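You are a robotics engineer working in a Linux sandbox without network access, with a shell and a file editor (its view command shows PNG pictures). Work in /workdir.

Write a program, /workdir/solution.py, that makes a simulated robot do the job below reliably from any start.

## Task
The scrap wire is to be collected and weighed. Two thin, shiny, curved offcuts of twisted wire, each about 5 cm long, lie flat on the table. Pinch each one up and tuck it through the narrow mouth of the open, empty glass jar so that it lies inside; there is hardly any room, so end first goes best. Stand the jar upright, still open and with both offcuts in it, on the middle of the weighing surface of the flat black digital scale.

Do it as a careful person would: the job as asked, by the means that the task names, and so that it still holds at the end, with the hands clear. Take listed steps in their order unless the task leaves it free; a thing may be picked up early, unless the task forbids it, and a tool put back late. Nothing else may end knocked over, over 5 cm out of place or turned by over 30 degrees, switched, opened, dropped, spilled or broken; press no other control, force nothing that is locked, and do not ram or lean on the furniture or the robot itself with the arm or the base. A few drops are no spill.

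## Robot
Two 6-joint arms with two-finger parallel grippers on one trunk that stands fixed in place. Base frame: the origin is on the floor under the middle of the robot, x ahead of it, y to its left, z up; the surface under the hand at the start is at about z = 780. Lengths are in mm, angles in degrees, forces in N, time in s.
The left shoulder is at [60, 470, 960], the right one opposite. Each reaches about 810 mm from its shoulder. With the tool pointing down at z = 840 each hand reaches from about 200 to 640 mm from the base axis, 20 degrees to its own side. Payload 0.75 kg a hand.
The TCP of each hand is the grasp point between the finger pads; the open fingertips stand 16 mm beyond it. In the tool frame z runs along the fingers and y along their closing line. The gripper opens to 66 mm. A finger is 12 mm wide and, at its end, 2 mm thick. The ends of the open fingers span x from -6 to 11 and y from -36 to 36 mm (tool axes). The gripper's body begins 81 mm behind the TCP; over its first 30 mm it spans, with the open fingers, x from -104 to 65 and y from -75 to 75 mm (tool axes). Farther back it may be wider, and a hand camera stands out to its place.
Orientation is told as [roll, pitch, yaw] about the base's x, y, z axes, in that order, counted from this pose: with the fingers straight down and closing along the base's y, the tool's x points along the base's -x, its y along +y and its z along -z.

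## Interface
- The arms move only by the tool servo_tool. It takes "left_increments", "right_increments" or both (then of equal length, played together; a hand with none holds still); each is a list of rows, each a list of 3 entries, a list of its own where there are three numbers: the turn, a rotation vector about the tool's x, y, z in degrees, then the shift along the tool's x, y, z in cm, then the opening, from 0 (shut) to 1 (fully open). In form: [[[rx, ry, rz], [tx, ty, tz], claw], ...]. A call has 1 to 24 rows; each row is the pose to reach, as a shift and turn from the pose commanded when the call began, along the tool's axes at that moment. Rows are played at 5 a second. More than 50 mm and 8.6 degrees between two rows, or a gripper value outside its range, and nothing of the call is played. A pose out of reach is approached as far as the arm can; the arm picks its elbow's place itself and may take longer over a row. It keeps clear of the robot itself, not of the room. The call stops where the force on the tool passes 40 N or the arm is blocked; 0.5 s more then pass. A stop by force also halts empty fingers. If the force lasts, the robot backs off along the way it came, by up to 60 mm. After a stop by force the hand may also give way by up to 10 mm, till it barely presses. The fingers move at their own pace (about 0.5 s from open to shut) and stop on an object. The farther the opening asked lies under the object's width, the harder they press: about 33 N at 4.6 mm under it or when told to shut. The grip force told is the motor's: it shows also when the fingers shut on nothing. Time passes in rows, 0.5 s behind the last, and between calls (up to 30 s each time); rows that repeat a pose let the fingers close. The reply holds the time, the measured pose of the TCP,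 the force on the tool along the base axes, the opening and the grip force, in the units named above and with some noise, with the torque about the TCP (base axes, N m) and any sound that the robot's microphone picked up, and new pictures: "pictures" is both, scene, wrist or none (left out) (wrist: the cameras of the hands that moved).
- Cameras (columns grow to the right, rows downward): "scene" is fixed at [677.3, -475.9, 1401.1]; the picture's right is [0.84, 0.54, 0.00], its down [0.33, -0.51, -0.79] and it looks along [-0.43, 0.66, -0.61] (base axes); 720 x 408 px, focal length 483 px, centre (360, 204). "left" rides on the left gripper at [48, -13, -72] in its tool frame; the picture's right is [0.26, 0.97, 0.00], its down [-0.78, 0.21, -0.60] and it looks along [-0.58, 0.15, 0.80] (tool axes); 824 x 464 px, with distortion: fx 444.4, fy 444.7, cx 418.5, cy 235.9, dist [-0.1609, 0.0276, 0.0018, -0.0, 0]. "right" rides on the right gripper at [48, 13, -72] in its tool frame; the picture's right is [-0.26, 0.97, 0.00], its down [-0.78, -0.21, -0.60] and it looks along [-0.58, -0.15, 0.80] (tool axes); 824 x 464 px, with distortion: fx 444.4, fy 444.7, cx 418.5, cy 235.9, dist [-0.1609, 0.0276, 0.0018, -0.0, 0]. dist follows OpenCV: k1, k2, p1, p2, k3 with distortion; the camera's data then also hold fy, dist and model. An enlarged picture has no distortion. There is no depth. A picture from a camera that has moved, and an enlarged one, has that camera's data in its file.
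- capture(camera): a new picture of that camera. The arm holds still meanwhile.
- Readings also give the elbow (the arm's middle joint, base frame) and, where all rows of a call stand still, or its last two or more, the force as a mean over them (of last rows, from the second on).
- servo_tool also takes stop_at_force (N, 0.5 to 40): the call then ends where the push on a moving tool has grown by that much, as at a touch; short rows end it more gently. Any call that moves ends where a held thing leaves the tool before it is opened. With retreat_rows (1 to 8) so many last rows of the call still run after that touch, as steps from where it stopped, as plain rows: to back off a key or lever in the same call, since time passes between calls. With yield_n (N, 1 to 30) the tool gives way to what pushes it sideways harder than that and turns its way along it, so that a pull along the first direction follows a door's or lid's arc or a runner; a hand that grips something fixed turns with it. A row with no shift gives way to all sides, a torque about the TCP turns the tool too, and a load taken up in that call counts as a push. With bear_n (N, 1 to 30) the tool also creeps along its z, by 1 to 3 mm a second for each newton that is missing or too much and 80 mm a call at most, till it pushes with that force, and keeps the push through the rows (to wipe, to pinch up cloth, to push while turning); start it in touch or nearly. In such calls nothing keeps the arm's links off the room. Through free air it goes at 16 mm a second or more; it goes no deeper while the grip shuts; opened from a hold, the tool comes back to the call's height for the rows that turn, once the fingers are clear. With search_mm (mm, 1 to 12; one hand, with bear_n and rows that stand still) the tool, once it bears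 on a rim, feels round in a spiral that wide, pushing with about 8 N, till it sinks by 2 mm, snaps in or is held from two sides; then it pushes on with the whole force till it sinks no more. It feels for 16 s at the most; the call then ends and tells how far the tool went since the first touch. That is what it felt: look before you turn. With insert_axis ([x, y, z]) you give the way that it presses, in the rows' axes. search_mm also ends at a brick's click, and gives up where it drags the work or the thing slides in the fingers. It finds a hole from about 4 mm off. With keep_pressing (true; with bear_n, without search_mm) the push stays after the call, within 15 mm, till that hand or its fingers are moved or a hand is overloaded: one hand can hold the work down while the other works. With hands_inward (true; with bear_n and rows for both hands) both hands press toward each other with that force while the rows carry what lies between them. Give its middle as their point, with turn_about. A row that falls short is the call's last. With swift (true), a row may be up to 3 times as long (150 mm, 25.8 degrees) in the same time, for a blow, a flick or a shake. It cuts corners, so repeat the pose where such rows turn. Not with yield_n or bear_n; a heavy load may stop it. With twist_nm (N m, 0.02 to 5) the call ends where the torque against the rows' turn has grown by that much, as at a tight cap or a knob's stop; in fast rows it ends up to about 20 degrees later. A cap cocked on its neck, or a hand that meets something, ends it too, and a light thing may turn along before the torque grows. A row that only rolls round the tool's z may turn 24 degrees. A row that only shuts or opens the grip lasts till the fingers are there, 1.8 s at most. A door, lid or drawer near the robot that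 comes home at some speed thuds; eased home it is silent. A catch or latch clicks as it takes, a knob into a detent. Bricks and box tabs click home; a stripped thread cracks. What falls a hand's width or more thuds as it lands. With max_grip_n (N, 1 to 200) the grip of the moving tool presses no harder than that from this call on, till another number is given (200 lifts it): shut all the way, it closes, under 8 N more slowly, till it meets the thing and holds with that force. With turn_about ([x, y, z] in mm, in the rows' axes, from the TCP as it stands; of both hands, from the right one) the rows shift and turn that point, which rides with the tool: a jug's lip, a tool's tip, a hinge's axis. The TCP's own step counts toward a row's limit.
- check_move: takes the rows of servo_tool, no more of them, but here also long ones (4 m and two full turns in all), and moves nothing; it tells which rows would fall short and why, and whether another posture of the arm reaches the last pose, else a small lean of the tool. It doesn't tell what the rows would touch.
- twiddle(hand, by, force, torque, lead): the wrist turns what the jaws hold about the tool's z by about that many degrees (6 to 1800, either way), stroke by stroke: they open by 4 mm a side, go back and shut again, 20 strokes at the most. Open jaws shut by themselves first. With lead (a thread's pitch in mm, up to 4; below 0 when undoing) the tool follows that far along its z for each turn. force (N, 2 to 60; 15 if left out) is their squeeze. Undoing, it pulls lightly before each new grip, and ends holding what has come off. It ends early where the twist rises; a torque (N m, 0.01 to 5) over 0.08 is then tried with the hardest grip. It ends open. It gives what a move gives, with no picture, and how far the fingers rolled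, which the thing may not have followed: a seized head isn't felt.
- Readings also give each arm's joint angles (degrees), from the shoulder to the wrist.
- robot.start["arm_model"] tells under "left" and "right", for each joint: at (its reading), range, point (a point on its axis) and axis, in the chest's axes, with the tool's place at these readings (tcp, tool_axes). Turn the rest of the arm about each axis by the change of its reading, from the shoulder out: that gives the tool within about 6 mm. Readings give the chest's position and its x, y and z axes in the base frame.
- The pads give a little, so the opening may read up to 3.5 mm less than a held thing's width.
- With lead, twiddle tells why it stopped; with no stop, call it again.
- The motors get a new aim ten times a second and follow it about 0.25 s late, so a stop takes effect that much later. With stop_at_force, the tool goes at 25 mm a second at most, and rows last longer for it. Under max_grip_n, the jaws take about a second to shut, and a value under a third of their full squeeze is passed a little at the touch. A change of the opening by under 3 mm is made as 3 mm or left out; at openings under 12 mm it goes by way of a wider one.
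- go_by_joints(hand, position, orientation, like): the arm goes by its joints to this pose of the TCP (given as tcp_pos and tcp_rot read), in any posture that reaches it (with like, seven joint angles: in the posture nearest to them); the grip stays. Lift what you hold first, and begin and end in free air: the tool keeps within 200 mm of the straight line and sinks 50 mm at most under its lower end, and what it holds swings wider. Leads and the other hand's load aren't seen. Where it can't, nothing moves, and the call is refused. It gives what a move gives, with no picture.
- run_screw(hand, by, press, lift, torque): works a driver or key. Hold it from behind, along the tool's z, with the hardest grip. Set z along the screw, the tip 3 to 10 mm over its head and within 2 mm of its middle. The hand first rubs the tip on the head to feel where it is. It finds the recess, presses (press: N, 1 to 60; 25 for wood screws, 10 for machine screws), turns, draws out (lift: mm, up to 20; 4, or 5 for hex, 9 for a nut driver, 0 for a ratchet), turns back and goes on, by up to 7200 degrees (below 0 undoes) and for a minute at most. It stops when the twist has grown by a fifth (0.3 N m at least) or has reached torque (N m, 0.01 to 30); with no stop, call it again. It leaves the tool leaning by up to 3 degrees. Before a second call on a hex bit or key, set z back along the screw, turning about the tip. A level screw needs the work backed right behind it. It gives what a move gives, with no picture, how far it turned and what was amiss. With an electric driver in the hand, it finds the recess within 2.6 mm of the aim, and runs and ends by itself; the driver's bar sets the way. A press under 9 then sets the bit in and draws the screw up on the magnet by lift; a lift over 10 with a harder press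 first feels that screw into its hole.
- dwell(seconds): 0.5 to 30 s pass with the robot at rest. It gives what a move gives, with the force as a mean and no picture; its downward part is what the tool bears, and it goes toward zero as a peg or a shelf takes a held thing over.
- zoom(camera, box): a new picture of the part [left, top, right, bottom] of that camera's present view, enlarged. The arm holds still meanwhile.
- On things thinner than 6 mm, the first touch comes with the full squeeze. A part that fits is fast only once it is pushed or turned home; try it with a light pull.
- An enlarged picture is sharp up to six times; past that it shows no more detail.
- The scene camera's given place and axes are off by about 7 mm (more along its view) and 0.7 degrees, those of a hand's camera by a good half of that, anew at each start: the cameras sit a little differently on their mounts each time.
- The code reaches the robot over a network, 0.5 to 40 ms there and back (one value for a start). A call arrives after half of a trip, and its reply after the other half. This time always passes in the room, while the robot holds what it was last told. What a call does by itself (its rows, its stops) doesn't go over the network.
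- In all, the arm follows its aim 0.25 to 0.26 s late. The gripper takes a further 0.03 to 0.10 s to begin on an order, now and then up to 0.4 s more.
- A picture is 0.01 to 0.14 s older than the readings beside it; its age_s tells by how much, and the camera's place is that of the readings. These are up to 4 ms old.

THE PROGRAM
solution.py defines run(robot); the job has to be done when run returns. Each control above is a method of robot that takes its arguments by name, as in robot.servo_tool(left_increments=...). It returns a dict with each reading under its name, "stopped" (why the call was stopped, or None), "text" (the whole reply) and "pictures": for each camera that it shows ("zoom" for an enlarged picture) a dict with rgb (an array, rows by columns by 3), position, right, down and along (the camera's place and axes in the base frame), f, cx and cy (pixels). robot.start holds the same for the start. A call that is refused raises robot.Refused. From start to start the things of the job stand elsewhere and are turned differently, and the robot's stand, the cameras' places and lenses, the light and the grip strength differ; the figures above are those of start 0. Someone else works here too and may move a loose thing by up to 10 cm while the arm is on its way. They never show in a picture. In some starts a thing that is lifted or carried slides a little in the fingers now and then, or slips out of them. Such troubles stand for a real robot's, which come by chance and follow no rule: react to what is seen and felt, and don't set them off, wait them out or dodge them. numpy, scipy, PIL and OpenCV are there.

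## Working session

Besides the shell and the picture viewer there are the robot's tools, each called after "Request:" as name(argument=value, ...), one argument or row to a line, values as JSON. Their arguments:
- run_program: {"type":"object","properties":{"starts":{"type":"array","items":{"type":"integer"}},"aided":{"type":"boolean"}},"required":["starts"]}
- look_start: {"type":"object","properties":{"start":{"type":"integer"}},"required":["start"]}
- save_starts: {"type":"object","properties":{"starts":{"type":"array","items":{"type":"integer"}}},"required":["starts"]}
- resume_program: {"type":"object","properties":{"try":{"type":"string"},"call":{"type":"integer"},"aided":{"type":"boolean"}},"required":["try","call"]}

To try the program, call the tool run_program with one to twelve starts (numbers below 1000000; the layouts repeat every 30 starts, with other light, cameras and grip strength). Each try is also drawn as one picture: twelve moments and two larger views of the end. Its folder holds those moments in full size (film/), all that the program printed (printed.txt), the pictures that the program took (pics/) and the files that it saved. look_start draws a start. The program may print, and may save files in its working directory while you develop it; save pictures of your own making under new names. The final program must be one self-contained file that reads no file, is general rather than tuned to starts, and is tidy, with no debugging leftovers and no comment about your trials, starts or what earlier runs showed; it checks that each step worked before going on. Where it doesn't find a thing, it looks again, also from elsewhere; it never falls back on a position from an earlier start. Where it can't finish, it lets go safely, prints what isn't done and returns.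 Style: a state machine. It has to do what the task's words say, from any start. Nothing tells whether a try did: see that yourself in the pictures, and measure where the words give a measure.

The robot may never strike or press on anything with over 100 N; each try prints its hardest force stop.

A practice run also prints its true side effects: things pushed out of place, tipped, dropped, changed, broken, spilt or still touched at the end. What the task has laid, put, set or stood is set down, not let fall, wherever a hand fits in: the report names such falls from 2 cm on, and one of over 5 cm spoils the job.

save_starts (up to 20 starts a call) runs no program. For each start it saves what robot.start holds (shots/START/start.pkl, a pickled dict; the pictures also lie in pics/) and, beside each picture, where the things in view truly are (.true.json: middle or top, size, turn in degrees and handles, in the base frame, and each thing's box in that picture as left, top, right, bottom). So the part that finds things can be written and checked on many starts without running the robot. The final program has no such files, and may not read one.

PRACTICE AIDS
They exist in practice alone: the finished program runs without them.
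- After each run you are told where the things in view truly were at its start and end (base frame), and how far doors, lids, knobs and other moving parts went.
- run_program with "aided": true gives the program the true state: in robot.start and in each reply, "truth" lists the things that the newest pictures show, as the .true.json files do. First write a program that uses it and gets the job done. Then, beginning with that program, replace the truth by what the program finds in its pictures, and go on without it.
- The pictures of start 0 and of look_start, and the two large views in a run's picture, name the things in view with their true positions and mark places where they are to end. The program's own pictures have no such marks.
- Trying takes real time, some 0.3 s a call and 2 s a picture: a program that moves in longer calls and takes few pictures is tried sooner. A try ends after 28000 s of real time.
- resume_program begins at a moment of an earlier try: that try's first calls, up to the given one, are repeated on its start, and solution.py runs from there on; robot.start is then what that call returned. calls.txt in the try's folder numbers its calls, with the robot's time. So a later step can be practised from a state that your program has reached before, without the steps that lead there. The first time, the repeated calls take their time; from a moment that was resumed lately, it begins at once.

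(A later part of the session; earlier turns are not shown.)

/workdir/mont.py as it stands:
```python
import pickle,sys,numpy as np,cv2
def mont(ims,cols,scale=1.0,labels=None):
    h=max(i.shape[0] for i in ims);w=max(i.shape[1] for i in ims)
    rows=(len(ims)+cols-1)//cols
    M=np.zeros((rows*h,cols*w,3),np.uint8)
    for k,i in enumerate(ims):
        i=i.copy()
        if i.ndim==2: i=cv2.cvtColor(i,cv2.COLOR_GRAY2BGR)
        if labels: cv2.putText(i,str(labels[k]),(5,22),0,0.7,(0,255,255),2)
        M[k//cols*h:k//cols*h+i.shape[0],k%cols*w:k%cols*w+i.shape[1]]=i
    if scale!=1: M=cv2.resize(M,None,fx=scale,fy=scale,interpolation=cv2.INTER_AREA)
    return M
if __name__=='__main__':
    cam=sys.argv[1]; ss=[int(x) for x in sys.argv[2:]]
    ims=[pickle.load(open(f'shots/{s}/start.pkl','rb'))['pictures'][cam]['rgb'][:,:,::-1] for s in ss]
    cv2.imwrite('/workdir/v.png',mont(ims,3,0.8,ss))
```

```bash
cd /workdir && ls -la . src dev runs && cat src/a_head.py src/b_geo.py src/c_arm.py
```

```text
.:
total 4452
drwxr-xr-x  8 agent agent    4096 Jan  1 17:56 .
drwxr-xr-x 22 root  root     4096 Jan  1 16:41 ..
drwxr-xr-x  2 agent agent    4096 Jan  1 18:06 dev
-rw-r--r--  1 agent agent    1173 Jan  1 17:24 lay.py
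-rw-r--r--  1 agent agent     810 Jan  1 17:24 mont.py
drwxr-xr-x  2 agent agent    4096 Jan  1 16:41 pics
drwxr-xr-x 15 agent agent    4096 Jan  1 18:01 runs
drwxr-xr-x 42 agent agent    4096 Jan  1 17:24 shots
-rw-r--r--  1 agent agent   20336 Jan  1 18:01 solution.py
drwxr-xr-x  2 agent agent    4096 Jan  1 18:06 src
drwxr-xr-x  3 agent agent    4096 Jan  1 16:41 start0
-rw-r--r--  1 agent agent 1596740 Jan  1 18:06 v.png
-rw-r--r--  1 agent agent 2898820 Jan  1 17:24 v1.png

dev:
total 76
drwxr-xr-x 2 agent agent 4096 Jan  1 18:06 .
drwxr-xr-x 8 agent agent 4096 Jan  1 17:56 ..
-rw-r--r-- 1 agent agent 2908 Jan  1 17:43 arm1.py
-rw-r--r-- 1 agent agent 3701 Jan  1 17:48 ba.py
-rw-r--r-- 1 agent agent 2097 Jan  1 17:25 base0.py
-rw-r--r-- 1 agent agent 1431 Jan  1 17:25 e1.py
-rw-r--r-- 1 agent agent  639 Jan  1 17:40 e2.py
-rw-r--r-- 1 agent agent 1068 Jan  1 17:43 e3.py
-rw-r--r-- 1 agent agent 1176 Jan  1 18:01 e4.py
-rw-r--r-- 1 agent agent 5298 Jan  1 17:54 fit2.py
-rw-r--r-- 1 agent agent 1588 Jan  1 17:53 fitk.py
-rw-r--r-- 1 agent agent 1143 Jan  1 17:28 kin0.py
-rw-r--r-- 1 agent agent  878 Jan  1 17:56 logging_.py
-rw-r--r-- 1 agent agent 1156 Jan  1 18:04 off.py
-rw-r--r-- 1 agent agent 1074 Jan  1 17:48 sfm.py
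-rw-r--r-- 1 agent agent  163 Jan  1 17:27 show.py
-rw-r--r-- 1 agent agent  893 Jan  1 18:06 t1.py
-rw-r--r-- 1 agent agent  869 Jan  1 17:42 truthcam.py

runs:
total 60
drwxr-xr-x 15 agent agent 4096 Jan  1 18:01 .
drwxr-xr-x  8 agent agent 4096 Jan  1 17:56 ..
drwxr-xr-x  4 agent agent 4096 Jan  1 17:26 003_start0
drwxr-xr-x  4 agent agent 4096 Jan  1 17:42 004_start1
drwxr-xr-x  4 agent agent 4096 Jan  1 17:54 005_start2
drwxr-xr-x  4 agent agent 4096 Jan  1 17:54 005_start5
drwxr-xr-x  4 agent agent 4096 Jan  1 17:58 006_start3
drwxr-xr-x  4 agent agent 4096 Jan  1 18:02 007_start1
drwxr-xr-x  4 agent agent 4096 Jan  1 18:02 007_start11
drwxr-xr-x  4 agent agent 4096 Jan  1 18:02 007_start17
drwxr-xr-x  4 agent agent 4096 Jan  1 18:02 007_start2
drwxr-xr-x  4 agent agent 4096 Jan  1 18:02 007_start28
drwxr-xr-x  4 agent agent 4096 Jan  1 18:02 007_start5
drwxr-xr-x  4 agent agent 4096 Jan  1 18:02 007_start7
drwxr-xr-x  4 agent agent 4096 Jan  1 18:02 007_start9

src:
total 44
drwxr-xr-x 2 agent agent 4096 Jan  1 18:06 .
drwxr-xr-x 8 agent agent 4096 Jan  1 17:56 ..
-rw-r--r-- 1 agent agent 1481 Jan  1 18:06 a_head.py
-rw-r--r-- 1 agent agent 1356 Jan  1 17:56 b_geo.py
-rw-r--r-- 1 agent agent 8584 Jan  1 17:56 c_arm.py
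-rw-r--r-- 1 agent agent 7342 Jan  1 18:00 d_view.py
-rw-r--r-- 1 agent agent 6047 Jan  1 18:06 e_find.py
"""Tuck two wire offcuts into the glass jar and stand the jar on the scale.

The arms first learn their own joint and camera errors from the grain of the
table.  A state machine then does the job, looking afresh before every grasp
and release, and checking each step before it goes on.  Lengths are in mm and
angles in degrees; places are in the base frame.
"""
import itertools
from dataclasses import dataclass

import cv2
import numpy as np
from scipy.spatial.transform import Rotation

TABLE = 780.0
UP = np.array([0.0, 0.0, 1.0])
TOOL_DOWN = np.diag([-1.0, 1.0, -1.0])
FULL_GAP = 66.0
TIP = np.array([3.5, 0.0, 16.0])        # middle of the fingertips, tool frame

# Corners of one finger in the tool frame, with y counted outward from its pad.
FINGER = np.array([[x, y, z] for z, xs, ys in ((16, (-2, 9), (0, 2)), (-34, (-22, 22), (3, 25)),
                                              (-50, (-29, 31), (4, 27)), (-74, (-22, 22), (6, 27)))
                   for x in xs for y in ys], float)

WIRE_HALF, WIRE_BOW = 22.0, 14.0        # half chord and bow of an offcut
WIRE_Z = TABLE + 1.5
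JAR_RADIUS, JAR_HEIGHT = 31.0, 93.0
MOUTH_RADIUS = 22.0
RING_RADIUS, RING_HEIGHT = 24.25, 78.0  # the gold ring at the foot of the jar's neck
LID_RADIUS, LID_HEIGHT = 26.0, 15.0
SCALE_HALF, SCALE_HEIGHT = np.array([110.0, 85.0]), 18.0
DISPLAY_HALF, DISPLAY_AT = np.array([12.0, 30.0]), -86.0
PAN_AT = 18.0                           # middle of the surface that the display leaves free


# ---------------------------------------------------------------- geometry

def turn(axis, angle):
    """Rotation matrices about the x (0), y (1) or z (2) axis."""
    angle = np.radians(np.asarray(angle, float))
    i, j = (axis + 1) % 3, (axis + 2) % 3
    m = np.zeros(angle.shape + (3, 3))
    m[..., axis, axis] = 1
    m[..., i, i] = m[..., j, j] = np.cos(angle)
    m[..., j, i] = np.sin(angle)
    m[..., i, j] = -np.sin(angle)
    return m


def rotation(vector):
    return Rotation.from_rotvec(vector, degrees=True).as_matrix()


def rotation_vector(matrix):
    return Rotation.from_matrix(matrix).as_rotvec(degrees=True)


def inverse(matrix):
    return np.swapaxes(matrix, -1, -2)


def apply(matrix, vector):
    return np.einsum("...ij,...j->...i", matrix, vector)


def tool_axes(heading, lean, roll=0.0):
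    """Fingers that lean from straight down towards a heading, then rolled."""
    return turn(2, heading) @ turn(1, -np.asarray(lean)) @ TOOL_DOWN @ turn(2, roll)


def wrap(angle):
    return (np.asarray(angle) + 180.0) % 360.0 - 180.0


def bearing(vector):
    return np.degrees(np.arctan2(vector[..., 1], vector[..., 0]))


def unit(heading):
    return turn(2, heading)[..., 0]


def length(vector):
    return np.linalg.norm(vector, axis=-1)


def at_height(point, z):
    return np.array([point[0], point[1], z], float)


# -------------------------------------------------------------------- arms

class Blocked(Exception):
    """A move was stopped, or its goal can't be reached."""


class Arm:
    """One arm, steered in joint space with its friction and errors made up for."""

    JOINTS = [0, 1, 3, 4, 5, 6]
    PARK = np.array([0.0, -10.0, 95.0, 0.0, 90.0, 0.0])
    # Expected size of the errors: joint zeros, camera shift and turn, base shift and tilt.
    ERROR_SPREAD = np.r_[2, 2, 2, 5, 3, 4, [4] * 3, [0.4] * 3, [6] * 3, [0.4] * 2]

    def __init__(self, robot, side):
        self.robot, self.side = robot, side
        self._read_model(robot.start)
        self.error = np.zeros(len(self.ERROR_SPREAD))
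        # How far the command has to lead each joint, going up and going down.
        self.lead = {1: np.array([0.2, 0.0, 0.2, 0.25, 0.25, 0.25]),
                     -1: np.array([-0.2, -2.3, -0.9, -0.25, -0.25, -0.25])}
        self.opening = FULL_GAP
        self._read(robot.start)
        self.command = self.q.copy()

    def _read_model(self, start):
        model = start["arm_model"][self.side]
        points = np.array(model["point"])[self.JOINTS]
        axes = np.array(model["axis"])[self.JOINTS]
        self.limits = np.array(model["range"])[self.JOINTS]
        self.shoulder = points[1] + start["chest position"]
        spin = np.sign(axes[0, 2])
        self.signs = np.array([spin, 1, 1, spin, 1, spin])
        at = np.array(model["at"])[self.JOINTS] * self.signs
        self.upper = (turn(2, at[0]) @ turn(1, at[1])).T @ (points[2] - points[1]) * [1, 0, 1]
        self.forearm = length(points[4] - points[2])
        self.hand = length(model["tcp"] - points[4])

    def _read(self, reply):
        """Take the readings; the pose tells the joints finer than they are read."""
        told = np.array(reply[self.side + "_joint angles"])[self.JOINTS]
        roll, pitch, yaw = reply[self.side + "_tcp_rot"]
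        axes = turn(2, yaw) @ turn(1, pitch) @ turn(0, roll) @ TOOL_DOWN
        finer = self.read_joints(np.array(reply[self.side + "_tcp_pos"]), axes)
        self.q = finer if np.abs(finer - told).max() < 0.5 else told
        self.gap = reply[self.side + "_finger_gap"]

    # Kinematics.  "Read" poses are the motors' idea; the others are corrected.

    def read_pose(self, q):
        a = np.moveaxis(np.asarray(q) * self.signs, -1, 0)
        upper = turn(2, a[0]) @ turn(1, a[1])
        fore = upper @ turn(1, a[2])
        axes = fore @ turn(2, a[3]) @ turn(1, a[4]) @ turn(2, a[5])
        return (self.shoulder + upper @ self.upper + self.forearm * fore[..., 2]
                + self.hand * axes[..., 2]), axes

    def read_joints(self, place, axes):
        """Joints for a read pose, elbow up and wrist bent down; NaN out of reach."""
        wrist = place - self.hand * axes[..., 2] - self.shoulder
        span, upper = length(wrist), length(self.upper)
        crook = np.degrees(np.arctan2(self.upper[0], self.upper[2]))
        with np.errstate(invalid="ignore"):
            rise = np.degrees(np.arccos((span**2 + upper**2 - self.forearm**2) / (2 * span * upper)))
            bend = np.degrees(np.arccos((span**2 - upper**2 - self.forearm**2) / (2 * self.forearm * upper)))
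        yaw = bearing(wrist)
        lift = np.degrees(np.arccos(wrist[..., 2] / span)) - rise - crook
        rest = inverse(turn(2, yaw) @ turn(1, lift + bend + crook)) @ axes
        return np.stack([yaw, lift, bend + crook, bearing(rest[..., :, 2]),
                         np.degrees(np.arccos(np.clip(rest[..., 2, 2], -1, 1))),
                         bearing(rest[..., 2, :] * [-1, 1, 1])], -1) * self.signs

    def pose(self, q=None, error=None):
        """True place and axes of the TCP."""
        error = self.error if error is None else error
        place, axes = self.read_pose((self.q if q is None else q) + error[:6])
        tilt = rotation(np.r_[error[15:17], 0])
        return (place - self.shoulder) @ tilt.T + self.shoulder + error[12:15], tilt @ axes

    def joints(self, place, axes):
        """Joint readings at which the TCP truly has this pose."""
        tilt = rotation(np.r_[self.error[15:17], 0])
        place = (place - self.shoulder - self.error[12:15]) @ tilt + self.shoulder
        return self.read_joints(place, tilt.T @ axes) - self.error[:6]

    def room(self, q):
        """Degrees left to the nearest limit, stretched elbow or straight wrist."""
        low = np.maximum(self.limits[:, 0] + 3, [-120, -60, 20, -100, 12, -180])
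        high = np.minimum(self.limits[:, 1] - 3, [120, 90, 150, 100, 180, 180])
        return np.nan_to_num(np.minimum(q - low, high - q).min(-1), nan=-99.0)

    def heading_to(self, point):
        return bearing(point - self.shoulder)

    def tip(self):
        place, axes = self.pose()
        return place + axes @ TIP

    # Motion.

    def sync(self):
        """Tell the pose outright, so that the command is known again."""
        place, axes = self.read_pose(self.q)
        angles = Rotation.from_matrix(axes @ TOOL_DOWN).as_euler("xyz", degrees=True)
        self.command = self.q.copy()
        self._read(self.robot.go_by_joints(hand=self.side, position=place.tolist(),
                                           orientation=angles.tolist(),
                                           like=np.insert(self.q, 2, 0.0).tolist()))

    def _play(self, commands, **options):
        for first in range(0, len(commands), 24):
            part = np.array(commands[first:first + 24])
            origin, frame = self.read_pose(self.command)
            places, axes = self.read_pose(part)
            rows = [[spin.tolist(), shift.tolist(), self.opening / FULL_GAP] for spin, shift
                    in zip(rotation_vector(frame.T @ axes), (places - origin) @ frame / 10)]
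            reply = self.robot.servo_tool(**{self.side + "_increments": rows}, **options)
            self._read(reply)
            self.command = part[-1]
            if reply["stopped"] or "out of reach" in reply["text"]:
                self.command = self.q + (self.lead[1] + self.lead[-1]) / 2
                raise Blocked(reply["stopped"] or "out of reach")

    def _fill(self, start, end, step):
        """Commands from start to end, at most step mm and 8 degrees apart."""
        places, axes = self.read_pose(np.linspace(start, end, 41))
        spins = length(rotation_vector(inverse(axes[:-1]) @ axes[1:]))
        rows = 40 * max(length(np.diff(places, axis=0)).max() / step, spins.max() / 8)
        return list(np.linspace(start, end, int(rows) + 2)[1:])

    def follow(self, path, step=35.0, learn=True):
        """Go through joint postures, each joint's command leading it by its friction."""
        commands, command, before = [], self.command, self.q
        for q in path:
            way = np.where(np.abs(q - before) > 0.1, np.sign(q - before), 0)
            aim = np.where(way == 0, command, q + np.where(way > 0, self.lead[1], self.lead[-1]))
            commands += self._fill(command, aim, step)
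            command, before = aim, np.where(way == 0, before, q)
        self._play(commands + commands[-1:])
        if learn:
            for sense, lead in self.lead.items():
                lead += np.where(way == sense, np.clip(0.6 * (path[-1] - self.q), -0.3, 0.3), 0)

    def go(self, q, step=35.0, within=None):
        """Go by the joints to a posture; with within, trim it to so many mm."""
        if self.room(q) < -2:
            raise Blocked("out of reach")
        self.follow([q], step)
        if within:
            self.trim(q, within)

    def trim(self, q, within):
        for _ in range(4):
            if length(self.pose()[0] - self.pose(q)[0]) > within:
                self.follow([q])

    def slide(self, place, axes=None, step=15.0, within=None, learn=True):
        """Go in a straight line to a true pose of the TCP."""
        here, now = self.pose()
        spin = rotation_vector(now.T @ (now if axes is None else axes))
        share = np.linspace(0, 1, int(length(place - here) / step) + 2)[1:, None]
        path = self.joints(here + share * (place - here), now @ rotation(share * spin))
        if self.room(path).min() < -6:
            raise Blocked("out of reach")
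        self.follow(list(path), 45.0, learn)
        if within:
            self.trim(path[-1], within)

    def grip(self, opening, force=200, rows=2):
        self.opening = opening
        self._play([self.command] * rows, max_grip_n=force)

    def look(self):
        return View(self, self.robot.capture(camera=self.side)["pictures"][self.side])
```

```bash
cd /workdir && cat src/d_view.py src/e_find.py
```

```text
# ---------------------------------------------------------------- pictures

class View:
    """A hand camera's picture, with the arm's posture when it was taken."""

    def __init__(self, arm, picture):
        self.arm, self.q, self.gap = arm, arm.q.copy(), arm.gap
        self.picture = picture
        self.rgb = picture["rgb"]
        place, axes = arm.read_pose(self.q)
        told = np.array([picture["right"], picture["down"], picture["along"]]).T
        self.mount_place = axes.T @ (picture["position"] - place)
        self.mount_axes = axes.T @ Rotation.from_matrix(told).as_matrix()

    def camera(self):
        """True place and axes of the camera."""
        place, axes = self.arm.pose(self.q)
        return (place + axes @ (self.mount_place + self.arm.error[6:9]),
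                axes @ self.mount_axes @ rotation(self.arm.error[9:12]))

    def _slopes(self, points):
        """Directions to points, as right and down per unit along the view."""
        place, axes = self.camera()
        local = ((points - place) @ axes).astype(np.float32)
        return np.clip(local[..., :2] / np.maximum(local[..., 2:], 1e-3), -8, 8)

    def sample(self, points):
        """The colours at a raster of points, and which of these are in plain view."""
        slopes = self._slopes(points)
        x, y = np.moveaxis(slopes, -1, 0)
        k1, k2, p1, p2, k3 = np.float32(self.picture.get("dist", np.zeros(5)))
        r2 = x * x + y * y
        swell = 1 + r2 * (k1 + r2 * (k2 + r2 * k3))
        f = self.picture["f"]
        u = f * (x * swell + 2 * p1 * x * y + p2 * (r2 + 2 * x * x)) + self.picture["cx"]
        v = (self.picture.get("fy", f) * (y * swell + 2 * p2 * x * y + p1 * (r2 + 2 * y * y))
             + self.picture["cy"])
        height, width = self.rgb.shape[:2]
        inside = (r2 < 2.2) & (u > 1) & (u < width - 2) & (v > 1) & (v < height - 2)
        u, v = (np.where(inside, part, -9).astype(np.float32) for part in (u, v))
        hidden = cv2.remap(self._fingers(), 300 * slopes + 450, None, cv2.INTER_NEAREST)
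        return cv2.remap(self.rgb, u, v, cv2.INTER_LINEAR).astype(np.float32), inside & (hidden == 0)

    def _fingers(self):
        """Mask of the fingers over the directions of view, with a small margin."""
        place, axes = self.arm.pose(self.q)
        mask = np.zeros((900, 900), np.uint8)
        for sense in (-1, 1):
            corners = (FINGER + [0, self.gap / 2, 0]) * [1, sense, 1]
            outline = np.int32(300 * self._slopes(place + corners @ axes.T) + 450)
            for first in range(0, len(outline) - 4, 4):
                cv2.fillConvexPoly(mask, cv2.convexHull(outline[first:first + 8]), 1)
        return cv2.dilate(mask, np.ones((11, 11), np.uint8))

    def from_above(self, grid, z):
        """The picture laid onto a level grid at height z."""
        return self.sample(grid.points(z))


class Grid:
    """A level raster: rows run along x, columns along y."""

    def __init__(self, low, high, cell):
        self.low, self.cell = np.array(low[:2], float), cell
        self.shape = tuple(np.ceil((np.array(high[:2]) - self.low) / cell).astype(int))

    @classmethod
    def around(cls, point, reach, cell):
        return cls(point[:2] - reach, point[:2] + reach, cell)

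    def place(self, index):
        return self.low + self.cell * np.asarray(index, float)

    def points(self, z):
        flat = self.place(np.moveaxis(np.indices(self.shape), 0, -1))
        return np.dstack([flat, np.full(self.shape, z)])


def blur(image, sigma):
    return cv2.GaussianBlur(np.asarray(image, np.float32), (0, 0), sigma)


def shrink(mask, cells):
    return cv2.erode(mask.astype(np.uint8), np.ones((2 * cells + 1,) * 2, np.uint8)) > 0


def is_wood(image):
    red, green, blue = np.moveaxis(blur(image, 1.2), -1, 0)
    return (red > 1.2 * green) & (red > 1.3 * blue) & (red > 25)


# ------------------------------------------------------------- calibration

def grain(view):
    """Marks in the table's grain: their rough places, rays and descriptors."""
    grid = Grid((200, -350), (640, 420), 1.0)
    image, seen = view.from_above(grid, TABLE)
    wood = shrink(is_wood(image) & seen, 2)
    shade = np.log(image.sum(2) + 20)
    detail = (blur(shade, 0.6) - blur(shade * wood, 8) / (blur(wood, 8) + 1e-4)) * wood
    sift = cv2.SIFT_create(1200, contrastThreshold=0.015, edgeThreshold=20)
    marks, codes = sift.detectAndCompute(np.clip(128 + 700 * detail, 0, 255).astype(np.uint8),
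                                         shrink(wood, 2).astype(np.uint8))
    if len(marks) < 20:
        return None
    places = grid.place([mark.pt[::-1] for mark in marks]) - 0.25 * grid.cell
    eye, axes = view.camera()
    rays = (np.c_[places, np.full(len(places), TABLE)] - eye) @ axes
    return places.astype(np.float32), rays / rays[:, 2:], codes / length(codes)[:, None]


def shared_rays(one, other):
    """Rays of the marks that two views have in common."""
    likeness = one[2] @ other[2].T
    for axis in (0, 1):
        likeness[np.abs(one[0][:, None, axis] - other[0][None, :, axis]) > 130] = 0
    second, best = np.partition(likeness, -2, axis=1)[:, -2:].T
    i = np.flatnonzero(1 - best < 0.64 * (1 - second))
    j = likeness.argmax(1)[i]
    if len(i) >= 15:
        fits = cv2.findHomography(one[0][i], other[0][j], cv2.RANSAC, 1.2)[1]
        if fits is not None and fits.sum() >= 15:
            keep = np.flatnonzero(fits)
            keep = keep[::len(keep) // 40 + 1]
            return one[1][i[keep]], other[1][j[keep]]
    return None


def calibrate(arms, views):
    """Fit the arms' errors so that all views agree on the table's grain.

    Returns the remaining disagreement, about in pixels, and the views that took part.
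    """
    marks = [grain(view) for view in views]
    pairs = [(i, j, *rays) for i, j in itertools.combinations(range(len(views)), 2)
             if marks[i] and marks[j] and (rays := shared_rays(marks[i], marks[j]))]
    if not pairs:
        return np.inf, []
    owners = np.concatenate([np.tile([i, j], (len(a), 1)) for i, j, a, _ in pairs]).T
    rays = np.stack([np.vstack([pair[k] for pair in pairs]) for k in (2, 3)])

    def misfit(errors):
        for arm, error in zip(arms, errors.reshape(len(arms), -1)):
            arm.error = error
        eyes, axes = (np.array(part)[owners] for part in zip(*(view.camera() for view in views)))
        ways = apply(axes, rays)
        depth = (TABLE - eyes[..., 2]) / ways[..., 2]
        hits = eyes[..., :2] + ways[..., :2] * depth[..., None]
        return ((hits[0] - hits[1]) * (600 / depth.sum(0))[:, None]).ravel()

    spread = np.tile(Arm.ERROR_SPREAD, len(arms))
    errors = np.concatenate([arm.error for arm in arms])
    for outlier in (30, 20, 10, 5, 2, 1, 1, 1):
        miss = misfit(errors)
        slope = np.stack([(misfit(errors + nudge) - miss) / 1e-4
                          for nudge in 1e-4 * np.eye(len(errors))], 1)
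        doubt = 1 + np.repeat(length(miss.reshape(-1, 2)) / outlier, 2)**2
        weighted = slope.T * (min(4, 6000 / len(miss)) / doubt)
        errors = errors - np.linalg.solve(weighted @ slope + np.diag(spread**-2.0),
                                          weighted @ miss + errors / spread**2)
    return np.median(np.abs(misfit(errors))), [views[i] for i in np.unique(owners)]


# ---------------------------------------------------------- finding things

@dataclass
class Found:
    """A thing's place, which way its own x axis points, and how well it fits."""
    place: np.ndarray
    heading: float
    score: float

    def world(self, local):
        return self.place + np.asarray(local, float) @ turn(2, self.heading).T

    def local(self, points):
        return (points - self.place) @ turn(2, self.heading)


def evidence(views, grid, z, measure):
    """A measure of the pictures at height z, averaged with sharper views counting more."""
    total, weight = np.zeros(grid.shape, np.float32), np.zeros(grid.shape, np.float32)
    points = grid.points(z)
    for view in views:
        image, seen = view.sample(points)
        if seen.any():
            eye = view.camera()[0]
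            share = shrink(seen, 2) * (eye[2] - z) / length(points - eye)**3 * 1e5
            image[~seen] = np.median(image[seen], axis=0)
            total += share * measure(image, grid.cell)
            weight += share
    return total / (weight + 0.02)


def search(field, grid, z, pattern, reach, headings, count=1):
    """The best separate places of a pattern in a field."""
    cells = int(reach / grid.cell)
    offsets = Grid(-cells * grid.cell * np.ones(2), (cells + 0.5) * grid.cell * np.ones(2),
                   grid.cell).points(0.0)
    best, which = np.full(grid.shape, -9, np.float32), np.zeros(grid.shape)
    for heading in headings:
        on, off = (np.float32(part) for part in pattern(offsets @ turn(2, heading)))
        score = cv2.filter2D(field, -1, on / on.sum() - off / off.sum(),
                             borderType=cv2.BORDER_CONSTANT)
        which[score > best] = heading
        best = np.maximum(best, score)
    found = []
    for _ in range(count):
        i, j = np.unravel_index(best.argmax(), best.shape)
        found.append(Found(at_height(grid.place((i, j)), z), which[i, j], float(best[i, j])))
        cv2.circle(best, (int(j), int(i)), int(20 / grid.cell), -9, -1)
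    return found


def wire_curve(along):
    """Points of an offcut in its own frame, from one end (-1) to the other (1)."""
    along = np.asarray(along, float)
    return np.stack([WIRE_HALF * along, WIRE_BOW * (0.5 - along**2), 0 * along], -1)


WIRE = wire_curve(np.linspace(-1, 1, 13))


def wire_pattern(local):
    """The wire itself, against its flanks and where its ends would go on."""
    along = local[..., 0] / WIRE_HALF
    aside = (np.abs(local[..., 1] - wire_curve(along)[..., 1])
             / np.hypot(1, 2 * WIRE_BOW * along / WIRE_HALF))
    on = np.clip(1.8 - aside, 0, 1) * (np.abs(along) < 1)
    flanks = (aside > 3.2) & (aside < 6) & (np.abs(along) < 1)
    beyond = (aside < 2.5) & (np.abs(along) > 1.1) & (np.abs(along) < 1.3)
    return on, flanks + 3.0 * beyond


def sparkle(image, cell):
    """How far each spot stands out from the surface around it, from 0 to 1."""
    ground = cv2.medianBlur(image.astype(np.uint8), int(4.5 / cell) * 2 + 1)
    odd = blur(np.abs(np.log((image + 25) / (ground + 25.0))).mean(2), 0.7 / cell)
    return odd**2 / (odd**2 + (0.03 + 1.5 * blur(np.minimum(odd, 0.1), 6 / cell))**2)


def find_wires(views, grid, count, z=WIRE_Z):
    """The likeliest offcuts that lie flat within a grid, best first."""
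    field = evidence(views, grid, z, sparkle)
    wires = []
    for rough in search(field, grid, z, wire_pattern, 36, range(0, 360, 8), count):
        near = Grid.around(rough.place, 42, 0.5)
        field = evidence(views, near, z, sparkle)
        wires += search(field, near, z, wire_pattern, 36, rough.heading + np.arange(-8, 9, 2))
    return sorted(wires, key=lambda wire: -wire.score)


def gold(image, cell):
    red, green, blue = np.moveaxis(blur(image, 0.4 / cell), -1, 0)
    return np.clip(5 * (green - blue - 0.9 * np.abs(red - green)) / (green + 30), 0, 1)


def ring_pattern(local):
    aside = np.abs(length(local) - RING_RADIUS)
    return np.clip(2.2 - aside, 0, 1), (aside > 4) & (aside < 7)


def lid_pattern(local):
    radius = length(local)
    return radius < LID_RADIUS - 1, (radius > LID_RADIUS + 2) & (radius < LID_RADIUS + 8)


def find_jar(views, grid, floor=TABLE):
    """The upright jar, told by its gold ring; its place is the middle of its foot."""
    z = floor + RING_HEIGHT
    jar, = search(evidence(views, grid, z, gold), grid, floor, ring_pattern, 33, [0])
    near = Grid.around(jar.place, 40, 0.4)
    return search(evidence(views, near, z, gold), near, floor, ring_pattern, 33, [0])[0]


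def find_lid(views, grid):
    field = evidence(views, grid, TABLE + LID_HEIGHT, gold)
    return search(field, grid, TABLE, lid_pattern, 36, [0])[0]


def box_distance(local, half, corner=0.0):
    """Distance outside a rectangle with rounded corners; below zero inside it."""
    over = np.abs(local[..., :2]) - half + corner
    return length(np.maximum(over, 0)) + np.minimum(over.max(-1), 0) - corner


def find_scale(views, grid):
    """The scale's top; its x axis points away from the display."""
    z = TABLE + SCALE_HEIGHT

    def plate(area):
        return np.clip(1 - 2 * evidence(views, area, z, lambda image, _: is_wood(image)), 0, 1)

    def pattern(inner, outer):
        def bands(local):
            out = box_distance(local, SCALE_HALF, 20)
            return (out < 0) & (out > -inner), (out > 0) & (out < outer)
        return bands

    dark = evidence(views, grid, z, lambda image, _: ~is_wood(image))
    scale, = search(dark * plate(grid), grid, z, pattern(90, 20), 165, range(0, 180, 4))
    near = Grid.around(scale.place, 160, 1.0)
    scale, = search(plate(near), near, z, pattern(8, 8), 150,
                    scale.heading + np.arange(-4, 4.1, 0.5))
    light = evidence(views, near, z, lambda image, _: image.mean(2))
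    local = scale.local(near.points(z))
    ends = [light[box_distance(local - [sense * DISPLAY_AT, 0, 0], DISPLAY_HALF) < 0].mean()
            for sense in (1, -1)]
    scale.heading = float(wrap(scale.heading + 180 * np.argmax(ends)))
    return scale
```

```bash
cd /workdir && cat dev/logging_.py dev/e4.py dev/off.py dev/t1.py; cat lay.py
```

```text
import pickle, time
_LOG=[];_OUT=open('log.txt','w')
def dbg(*a):
    print(*[np.round(x,1) if isinstance(x,(np.ndarray,float)) else x for x in a],file=_OUT,flush=True)
np.set_printoptions(suppress=True,linewidth=250)
_look=Arm.look
def _look2(self):
    v=_look(self);_LOG.append(dict(side=self.side,q=v.q,gap=v.gap,picture=v.picture,error=self.error.copy(),tag=_TAG[0]));dbg('  look',len(_LOG)-1,self.side,_TAG[0]);return v
Arm.look=_look2
_TAG=['']
_pl=Arm._play
def _pl2(self,commands,**o):
    try:_pl(self,commands,**o)
    except Blocked as e:
        dbg('  BLOCKED',e);raise
    finally:dbg('   ',self.side[0],len(commands),'tip',self.tip(),'q',self.q,'lead',self.command-self.q,'gap',self.gap)
Arm._play=_pl2
def dump(robot,**extra):
    st={k:v for k,v in robot.start.items() if k!='pictures'}
    pickle.dump(dict(start=st,views=_LOG,**extra),open('log.pkl','wb'))
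SURVEY=[(520,160,1020,0,20,160),(460,280,980,0,15,90),(320,220,1020,0,0,40),(280,100,1020,0,0,-20),(300,70,1020,-70,25,-120),(360,10,980,80,25,-40),(440,130,1020,0,38,-160)]
def survey(arm):
    s=1 if arm.side=='left' else -1;V=[]
    for x,y,z,dh,lean,roll in SURVEY:
        p=np.array([x,y*s,z],float)
        q=arm.joints(p,tool_axes(arm.heading_to(p)+dh*s,lean,roll*s))
        dbg('q',q,arm.room(q));arm.go(q);V.append(arm.look())
    arm.go(arm.PARK)
    return V
def run(robot):
    t=time.time()
    A=[Arm(robot,'left'),Arm(robot,'right')]
    for a in A:a.sync();a.go(a.PARK)
    _TAG[0]='survey'
    V=survey(A[0])+survey(A[1])
    t1=time.time()
    r,used=calibrate(A,V)
    print('cal',round(r,2),len(used),round(t1-t),round(time.time()-t1))
    for a in A:dbg(a.error)
    if FINGERS:
        _TAG[0]='fingers'
        L,R=A
        R.go(R.joints(np.array([380,-150,960.]),tool_axes(75,35,0)))
        for roll,gap in((0,66),(0,0),(-90,0),(-90,66),(90,66)):
            L.go(L.joints(np.array([400,60,930.]),tool_axes(-15,0,roll)));L.grip(gap)
            R.look();_LOG[-1]['other']=L.pose();L.look()
    dump(robot,errors=[a.error for a in A])
FINGERS=False
import os,sys,types,pickle,glob
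sys.path.insert(0,'/workdir')
from mont import mont
for f in sorted(glob.glob('/workdir/src/*.py')): exec(compile(open(f).read(),f,'exec'))
np.set_printoptions(suppress=True,linewidth=220)
def load(run):
    D=pickle.load(open(f'/workdir/runs/{run}/log.pkl','rb'));rb=types.SimpleNamespace(start=D['start'])
    A={s:Arm(rb,s) for s in('left','right')};V=[]
    for e in D['views']:
        a=A[e['side']];a.q=e['q'];a.gap=e['gap'];v=View(a,e['picture']);v.tag=e['tag'];v.e=e;V.append(v)
    for a,er in zip(A.values(),D['errors']):a.error=er
    return A,V,D
def bgr(x): return np.ascontiguousarray(np.clip(x,0,255).astype(np.uint8)[:,:,::-1])
def save(im,n='v.png'): cv2.imwrite('/workdir/'+n,im)
import json,warnings
warnings.simplefilter('ignore')
def truth(s):
    T={}
    for c in ['scene','left','right']:
        for t in json.load(open(f'/workdir/shots/{s%30}/pics/000_{c}.true.json'))['things']:T.setdefault(t['name'],t)
    return T
def fused(V,g,z):
    S=[v.from_above(g,z) for v in V];a=np.array([np.where(s[...,None],im,np.nan) for im,s in S]);return np.nan_to_num(np.nanmedian(a,0))
S7=[1,2,5,7,9,11,17,28]
exec(open('/workdir/dev/off.py').read())
import time
for s in S7:
    A,V,D=load(f'007_start{s}');T=truth(s);t0=time.time()
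    W=find_wires(V,Grid((220,-380),(650,300),0.8),5);t1=time.time()
    G=Grid((220,-380),(650,480),1.5)
    jar=find_jar(V,G);lid=find_lid(V,G);t2=time.time();sc=find_scale(V,Grid((200,-200),(680,560),3))
    print(s,'t',round(t1-t0),round(t2-t1),round(time.time()-t2),'wires',[(w.place[:2].round().tolist(),round(w.score,2)) for w in W])
    print('    jar',(jar.place-T['empty bead jar']['centre'])[:2].round(1),round(jar.score,2),'lid',(lid.place-T['lid of the empty bead jar']['centre'])[:2],round(lid.score,2),'scale',(sc.world([PAN_AT,0,0])-T['bead scale pan']['top'])[:2].round(1),sc.heading,round(sc.score,2),'w',[(min(W,key=lambda w:length(w.place-T[n]['centre'])).place-T[n]['centre'])[:2].round(1) for n in('twisted copper offcut','twisted brass offcut')])
import pickle,json,sys,os
for s in range(40):
    if not os.path.exists(f'shots/{s}'): continue
    d=pickle.load(open(f'shots/{s}/start.pkl','rb'))
    T={}
    for c in ['scene','left','right']:
        for t in json.load(open(f'shots/{s}/pics/000_{c}.true.json'))['things']:
            T.setdefault(t['name'],t); T[t['name']].setdefault('cams',[]).append(c[0])
    def f(n):
        if n not in T: return '-'
        t=T[n]; return f"{[int(x) for x in t.get('centre',t.get('top'))]} {t.get('yaw')} {''.join(t['cams'])}"
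    print(s,'cu',f('twisted copper offcut'),'br',f('twisted brass offcut'),'jar',f('empty bead jar'),'pan',f('bead scale pan'),'lid',f('lid of the empty bead jar'))
    print('    L',d['left_tcp_pos'],d['left_tcp_rot'],'R',d['right_tcp_pos'],d['right_tcp_rot'],d['pictures']['scene']['position'],d['pictures']['scene']['f'], T['empty bead jar']['size'],T['twisted copper offcut']['size'], T['twisted brass offcut']['size'],[k for k in T if k not in ['twisted copper offcut','twisted brass offcut','empty bead jar','bead scale pan','lid of the empty bead jar','bead scale','bead scale tare button','coiler crank','tree pendant in its resin mould']])
```

```bash
cd /workdir && cat shots/0/pics/000_scene.true.json | head -80; cat runs/007_start1/printed.txt; ls runs/007_start1; python lay.py | grep -v '^    ' | head -30; nproc
```

```text
{"time_s": 0.0, "things": [{"name": "twisted copper offcut", "centre": [507.0, -66.0, 781.0], "size": [49.0, 18.0, 4.0], "yaw": -25.0, "tilt": 0, "foot_top_z": [779.0, 784.0], "box": [401, 345, 421, 367]}, {"name": "empty bead jar", "centre": [509.0, 105.0, 826.0], "size": [62.0, 62.0, 93.0], "yaw": 4.0, "tilt": 0, "foot_top_z": [780.0, 873.0], "box": [443, 238, 484, 298]}, {"name": "twisted brass offcut", "centre": [340.0, 38.0, 781.0], "size": [49.0, 18.0, 4.0], "yaw": 6.0, "tilt": 0, "foot_top_z": [779.0, 784.0], "box": [348, 264, 371, 276]}, {"name": "bead scale pan", "top": [438.0, 250.0, 798.0], "size": [146.0, 140.0], "yaw": -90.0}, {"name": "lid of the empty bead jar", "centre": [320.0, -100.0, 787.0], "size": [53.0, 52.0, 15.0], "yaw": -90.0, "tilt": 0, "foot_top_z": [780.0, 795.0], "box": [285, 299, 318, 330]}, {"name": "bead scale tare button", "centre": [334.0, 195.0, 799.0], "handles": [[334.0, 195.0, 801.0]], "moves": "slides", "axis":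 [0.0, 0.0, -1.0], "now": -0.0, "shut_open": [0.0, 2.0], "box": [394, 213, 403, 220]}, {"name": "bead scale", "centre": [420.0, 250.0, 789.0], "size": [170.0, 220.0, 18.0], "yaw": -90.0, "tilt": 0, "foot_top_z": [780.0, 798.0], "box": [384, 183, 514, 262]}, {"name": "coiler crank", "centre": [605.0, 312.0, 899.0], "handles": [[605.0, 290.0, 910.0]], "moves": "turns", "axis": [0.0, -1.0, 0.0], "pivot": [605.0, 400.0, 865.0], "now": 0.0, "shut_open": [0.0, 360.0], "box": [556, 165, 582, 208]}, {"name": "tree pendant in its resin mould", "centre": [605.0, -45.0, 786.0], "size": [48.0, 48.0, 12.0], "yaw": -90.0, "tilt": 0, "foot_top_z": [780.0, 792.0], "box": [463, 357, 498, 391]}]}cal 0.17 14 45 5
calls.txt
film
film.png
log.pkl
log.txt
pics
printed.txt
solution.py
0 cu [507, -66, 781] -25.0 slr br [340, 38, 781] 6.0 slr jar [509, 105, 826] 4.0 slr pan [438, 250, 798] -90.0 slr lid [320, -100, 787] -90.0 slr
1 cu [477, -96, 781] -119.0 slr br [274, -29, 781] -130.0 slr jar [473, 56, 826] 168.0 slr pan [438, 250, 798] -90.0 slr lid [320, -100, 787] -90.0 slr
2 cu [509, -239, 781] -136.0 slr br [395, 5, 781] -70.0 slr jar [520, 28, 826] -151.0 slr pan [438, 200, 798] -90.0 slr lid [320, -150, 787] -90.0 slr
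3 cu [545, 67, 781] -111.0 slr br [483, 15, 781] -73.0 slr jar [399, 50, 826] -137.0 slr pan [488, 250, 798] -90.0 slr lid [370, -100, 787] -90.0 slr
4 cu [467, -53, 781] -74.0 slr br [366, 79, 781] -100.0 slr jar [476, 42, 826] 65.0 slr pan [488, 250, 798] -90.0 slr lid [370, -100, 787] -90.0 slr
5 cu [407, -79, 781] 18.0 slr br [364, -1, 781] 97.0 slr jar [452, 58, 826] 99.0 slr pan [438, 250, 798] -90.0 slr lid [320, -100, 787] -90.0 slr
6 cu [435, -139, 781] 169.0 slr br [290, 57, 781] -1.0 slr jar [371, 101, 826] 100.0 slr pan [438, 300, 798] -90.0 slr lid [320, -50, 787] -90.0 slr
7 cu [330, -12, 781] 58.0 slr br [496, -43, 781] -92.0 slr jar [406, 14, 826] 165.0 slr pan [438, 250, 798] -90.0 slr lid [320, -100, 787] -90.0 slr
8 cu [493, -30, 781] -109.0 slr br [410, -64, 781] 45.0 slr jar [330, 68, 826] -66.0 slr pan [438, 250, 798] -90.0 slr lid [320, -100, 787] -90.0 slr
9 cu [539, 30, 781] 134.0 slr br [578, -49, 781] -80.0 slr jar [457, 102, 826] 149.0 slr pan [488, 250, 798] -90.0 slr lid [370, -100, 787] -90.0 slr
10 cu [401, -121, 781] 1.0 slr br [318, 93, 781] -52.0 slr jar [404, 90, 826] -19.0 slr pan [438, 300, 798] -90.0 slr lid [320, -50, 787] -90.0 slr
11 cu [391, -186, 781] 145.0 slr br [393, -109, 781] 144.0 slr jar [388, 3, 826] 118.0 slr pan [438, 200, 798] -90.0 slr lid [320, -150, 787] -90.0 slr
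12 cu [466, -164, 781] -137.0 slr br [500, -59, 781] -100.0 slr jar [413, 91, 826] -169.0 slr pan [438, 250, 798] -90.0 slr lid [320, -100, 787] -90.0 slr
13 cu [457, -65, 781] 105.0 slr br [310, 66, 781] 50.0 slr jar [515, 81, 826] 127.0 slr pan [438, 250, 798] -90.0 slr lid [320, -100, 787] -90.0 slr
14 cu [538, -7, 781] -19.0 slr br [364, 133, 781] 5.0 slr jar [485, 116, 826] -88.0 slr pan [488, 300, 798] -90.0 slr lid [370, -50, 787] -90.0 slr
15 cu [535, 54, 781] -169.0 slr br [418, -94, 781] -81.0 slr jar [435, 140, 826] -116.0 slr pan [438, 300, 798] -90.0 slr lid [320, -50, 787] -90.0 slr
16 cu [402, -147, 781] 135.0 slr br [364, 83, 781] -101.0 slr jar [475, -52, 826] -20.0 slr pan [438, 250, 798] -90.0 slr lid [320, -100, 787] -90.0 slr
17 cu [564, -54, 781] -85.0 slr br [340, 74, 781] -81.0 slr jar [462, 130, 826] -35.0 slr pan [488, 300, 798] -90.0 slr lid [370, -50, 787] -90.0 slr
18 cu [355, 49, 781] -18.0 slr br [276, 111, 781] -139.0 slr jar [513, 82, 826] -44.0 slr pan [438, 300, 798] -90.0 slr lid [320, -50, 787] -90.0 slr
19 cu [463, -119, 781] -124.0 slr br [346, -66, 781] -130.0 slr jar [431, 23, 826] -178.0 slr pan [438, 200, 798] -90.0 slr lid [320, -150, 787] -90.0 slr
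20 cu [427, -71, 781] -117.0 slr br [448, 21, 781] 113.0 slr jar [470, 109, 826] 128.0 slr pan [438, 250, 798] -90.0 slr lid [320, -100, 787] -90.0 slr
21 cu [385, -66, 781] -46.0 slr br [512, -1, 781] -58.0 slr jar [441, 102, 826] 84.0 slr pan [438, 250, 798] -90.0 slr lid [320, -100, 787] -90.0 slr
22 cu [507, -79, 781] -126.0 slr br [488, -1, 781] 53.0 slr jar [404, 68, 826] 139.0 slr pan [438, 250, 798] -90.0 slr lid [320, -100, 787] -90.0 slr
23 cu [526, -206, 781] -121.0 slr br [424, -119, 781] -179.0 slr jar [529, 40, 826] 100.0 slr pan [438, 200, 798] -90.0 slr lid [320, -150, 787] -90.0 slr
24 cu [525, -26, 781] 27.0 slr br [284, 45, 781] -15.0 slr jar [504, 84, 826] 70.0 slr pan [438, 300, 798] -90.0 slr lid [320, -50, 787] -90.0 slr
25 cu [508, -110, 781] -88.0 slr br [440, -178, 781] -111.0 slr jar [443, 17, 826] 131.0 slr pan [438, 200, 798] -90.0 slr lid [320, -150, 787] -90.0 slr
26 cu [428, -163, 781] -31.0 slr br [440, 109, 781] 160.0 slr jar [515, -11, 826] 123.0 slr pan [438, 250, 798] -90.0 slr lid [320, -100, 787] -90.0 slr
27 cu [537, -184, 781] 106.0 slr br [370, 54, 781] -40.0 slr jar [454, 56, 826] 87.0 slr pan [438, 250, 798] -90.0 slr lid [320, -100, 787] -90.0 slr
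28 cu [388, -128, 781] -161.0 slr br [341, 75, 781] -13.0 slr jar [353, -2, 826] 62.0 slr pan [438, 250, 798] -90.0 slr lid [320, -100, 787] -90.0 slr
29 cu [415, -150, 781] 36.0 slr br [487, 46, 781] 141.0 slr jar [522, -59, 826] -88.0 slr pan [438, 250, 798] -90.0 slr lid [320, -100, 787] -90.0 slr
2
```

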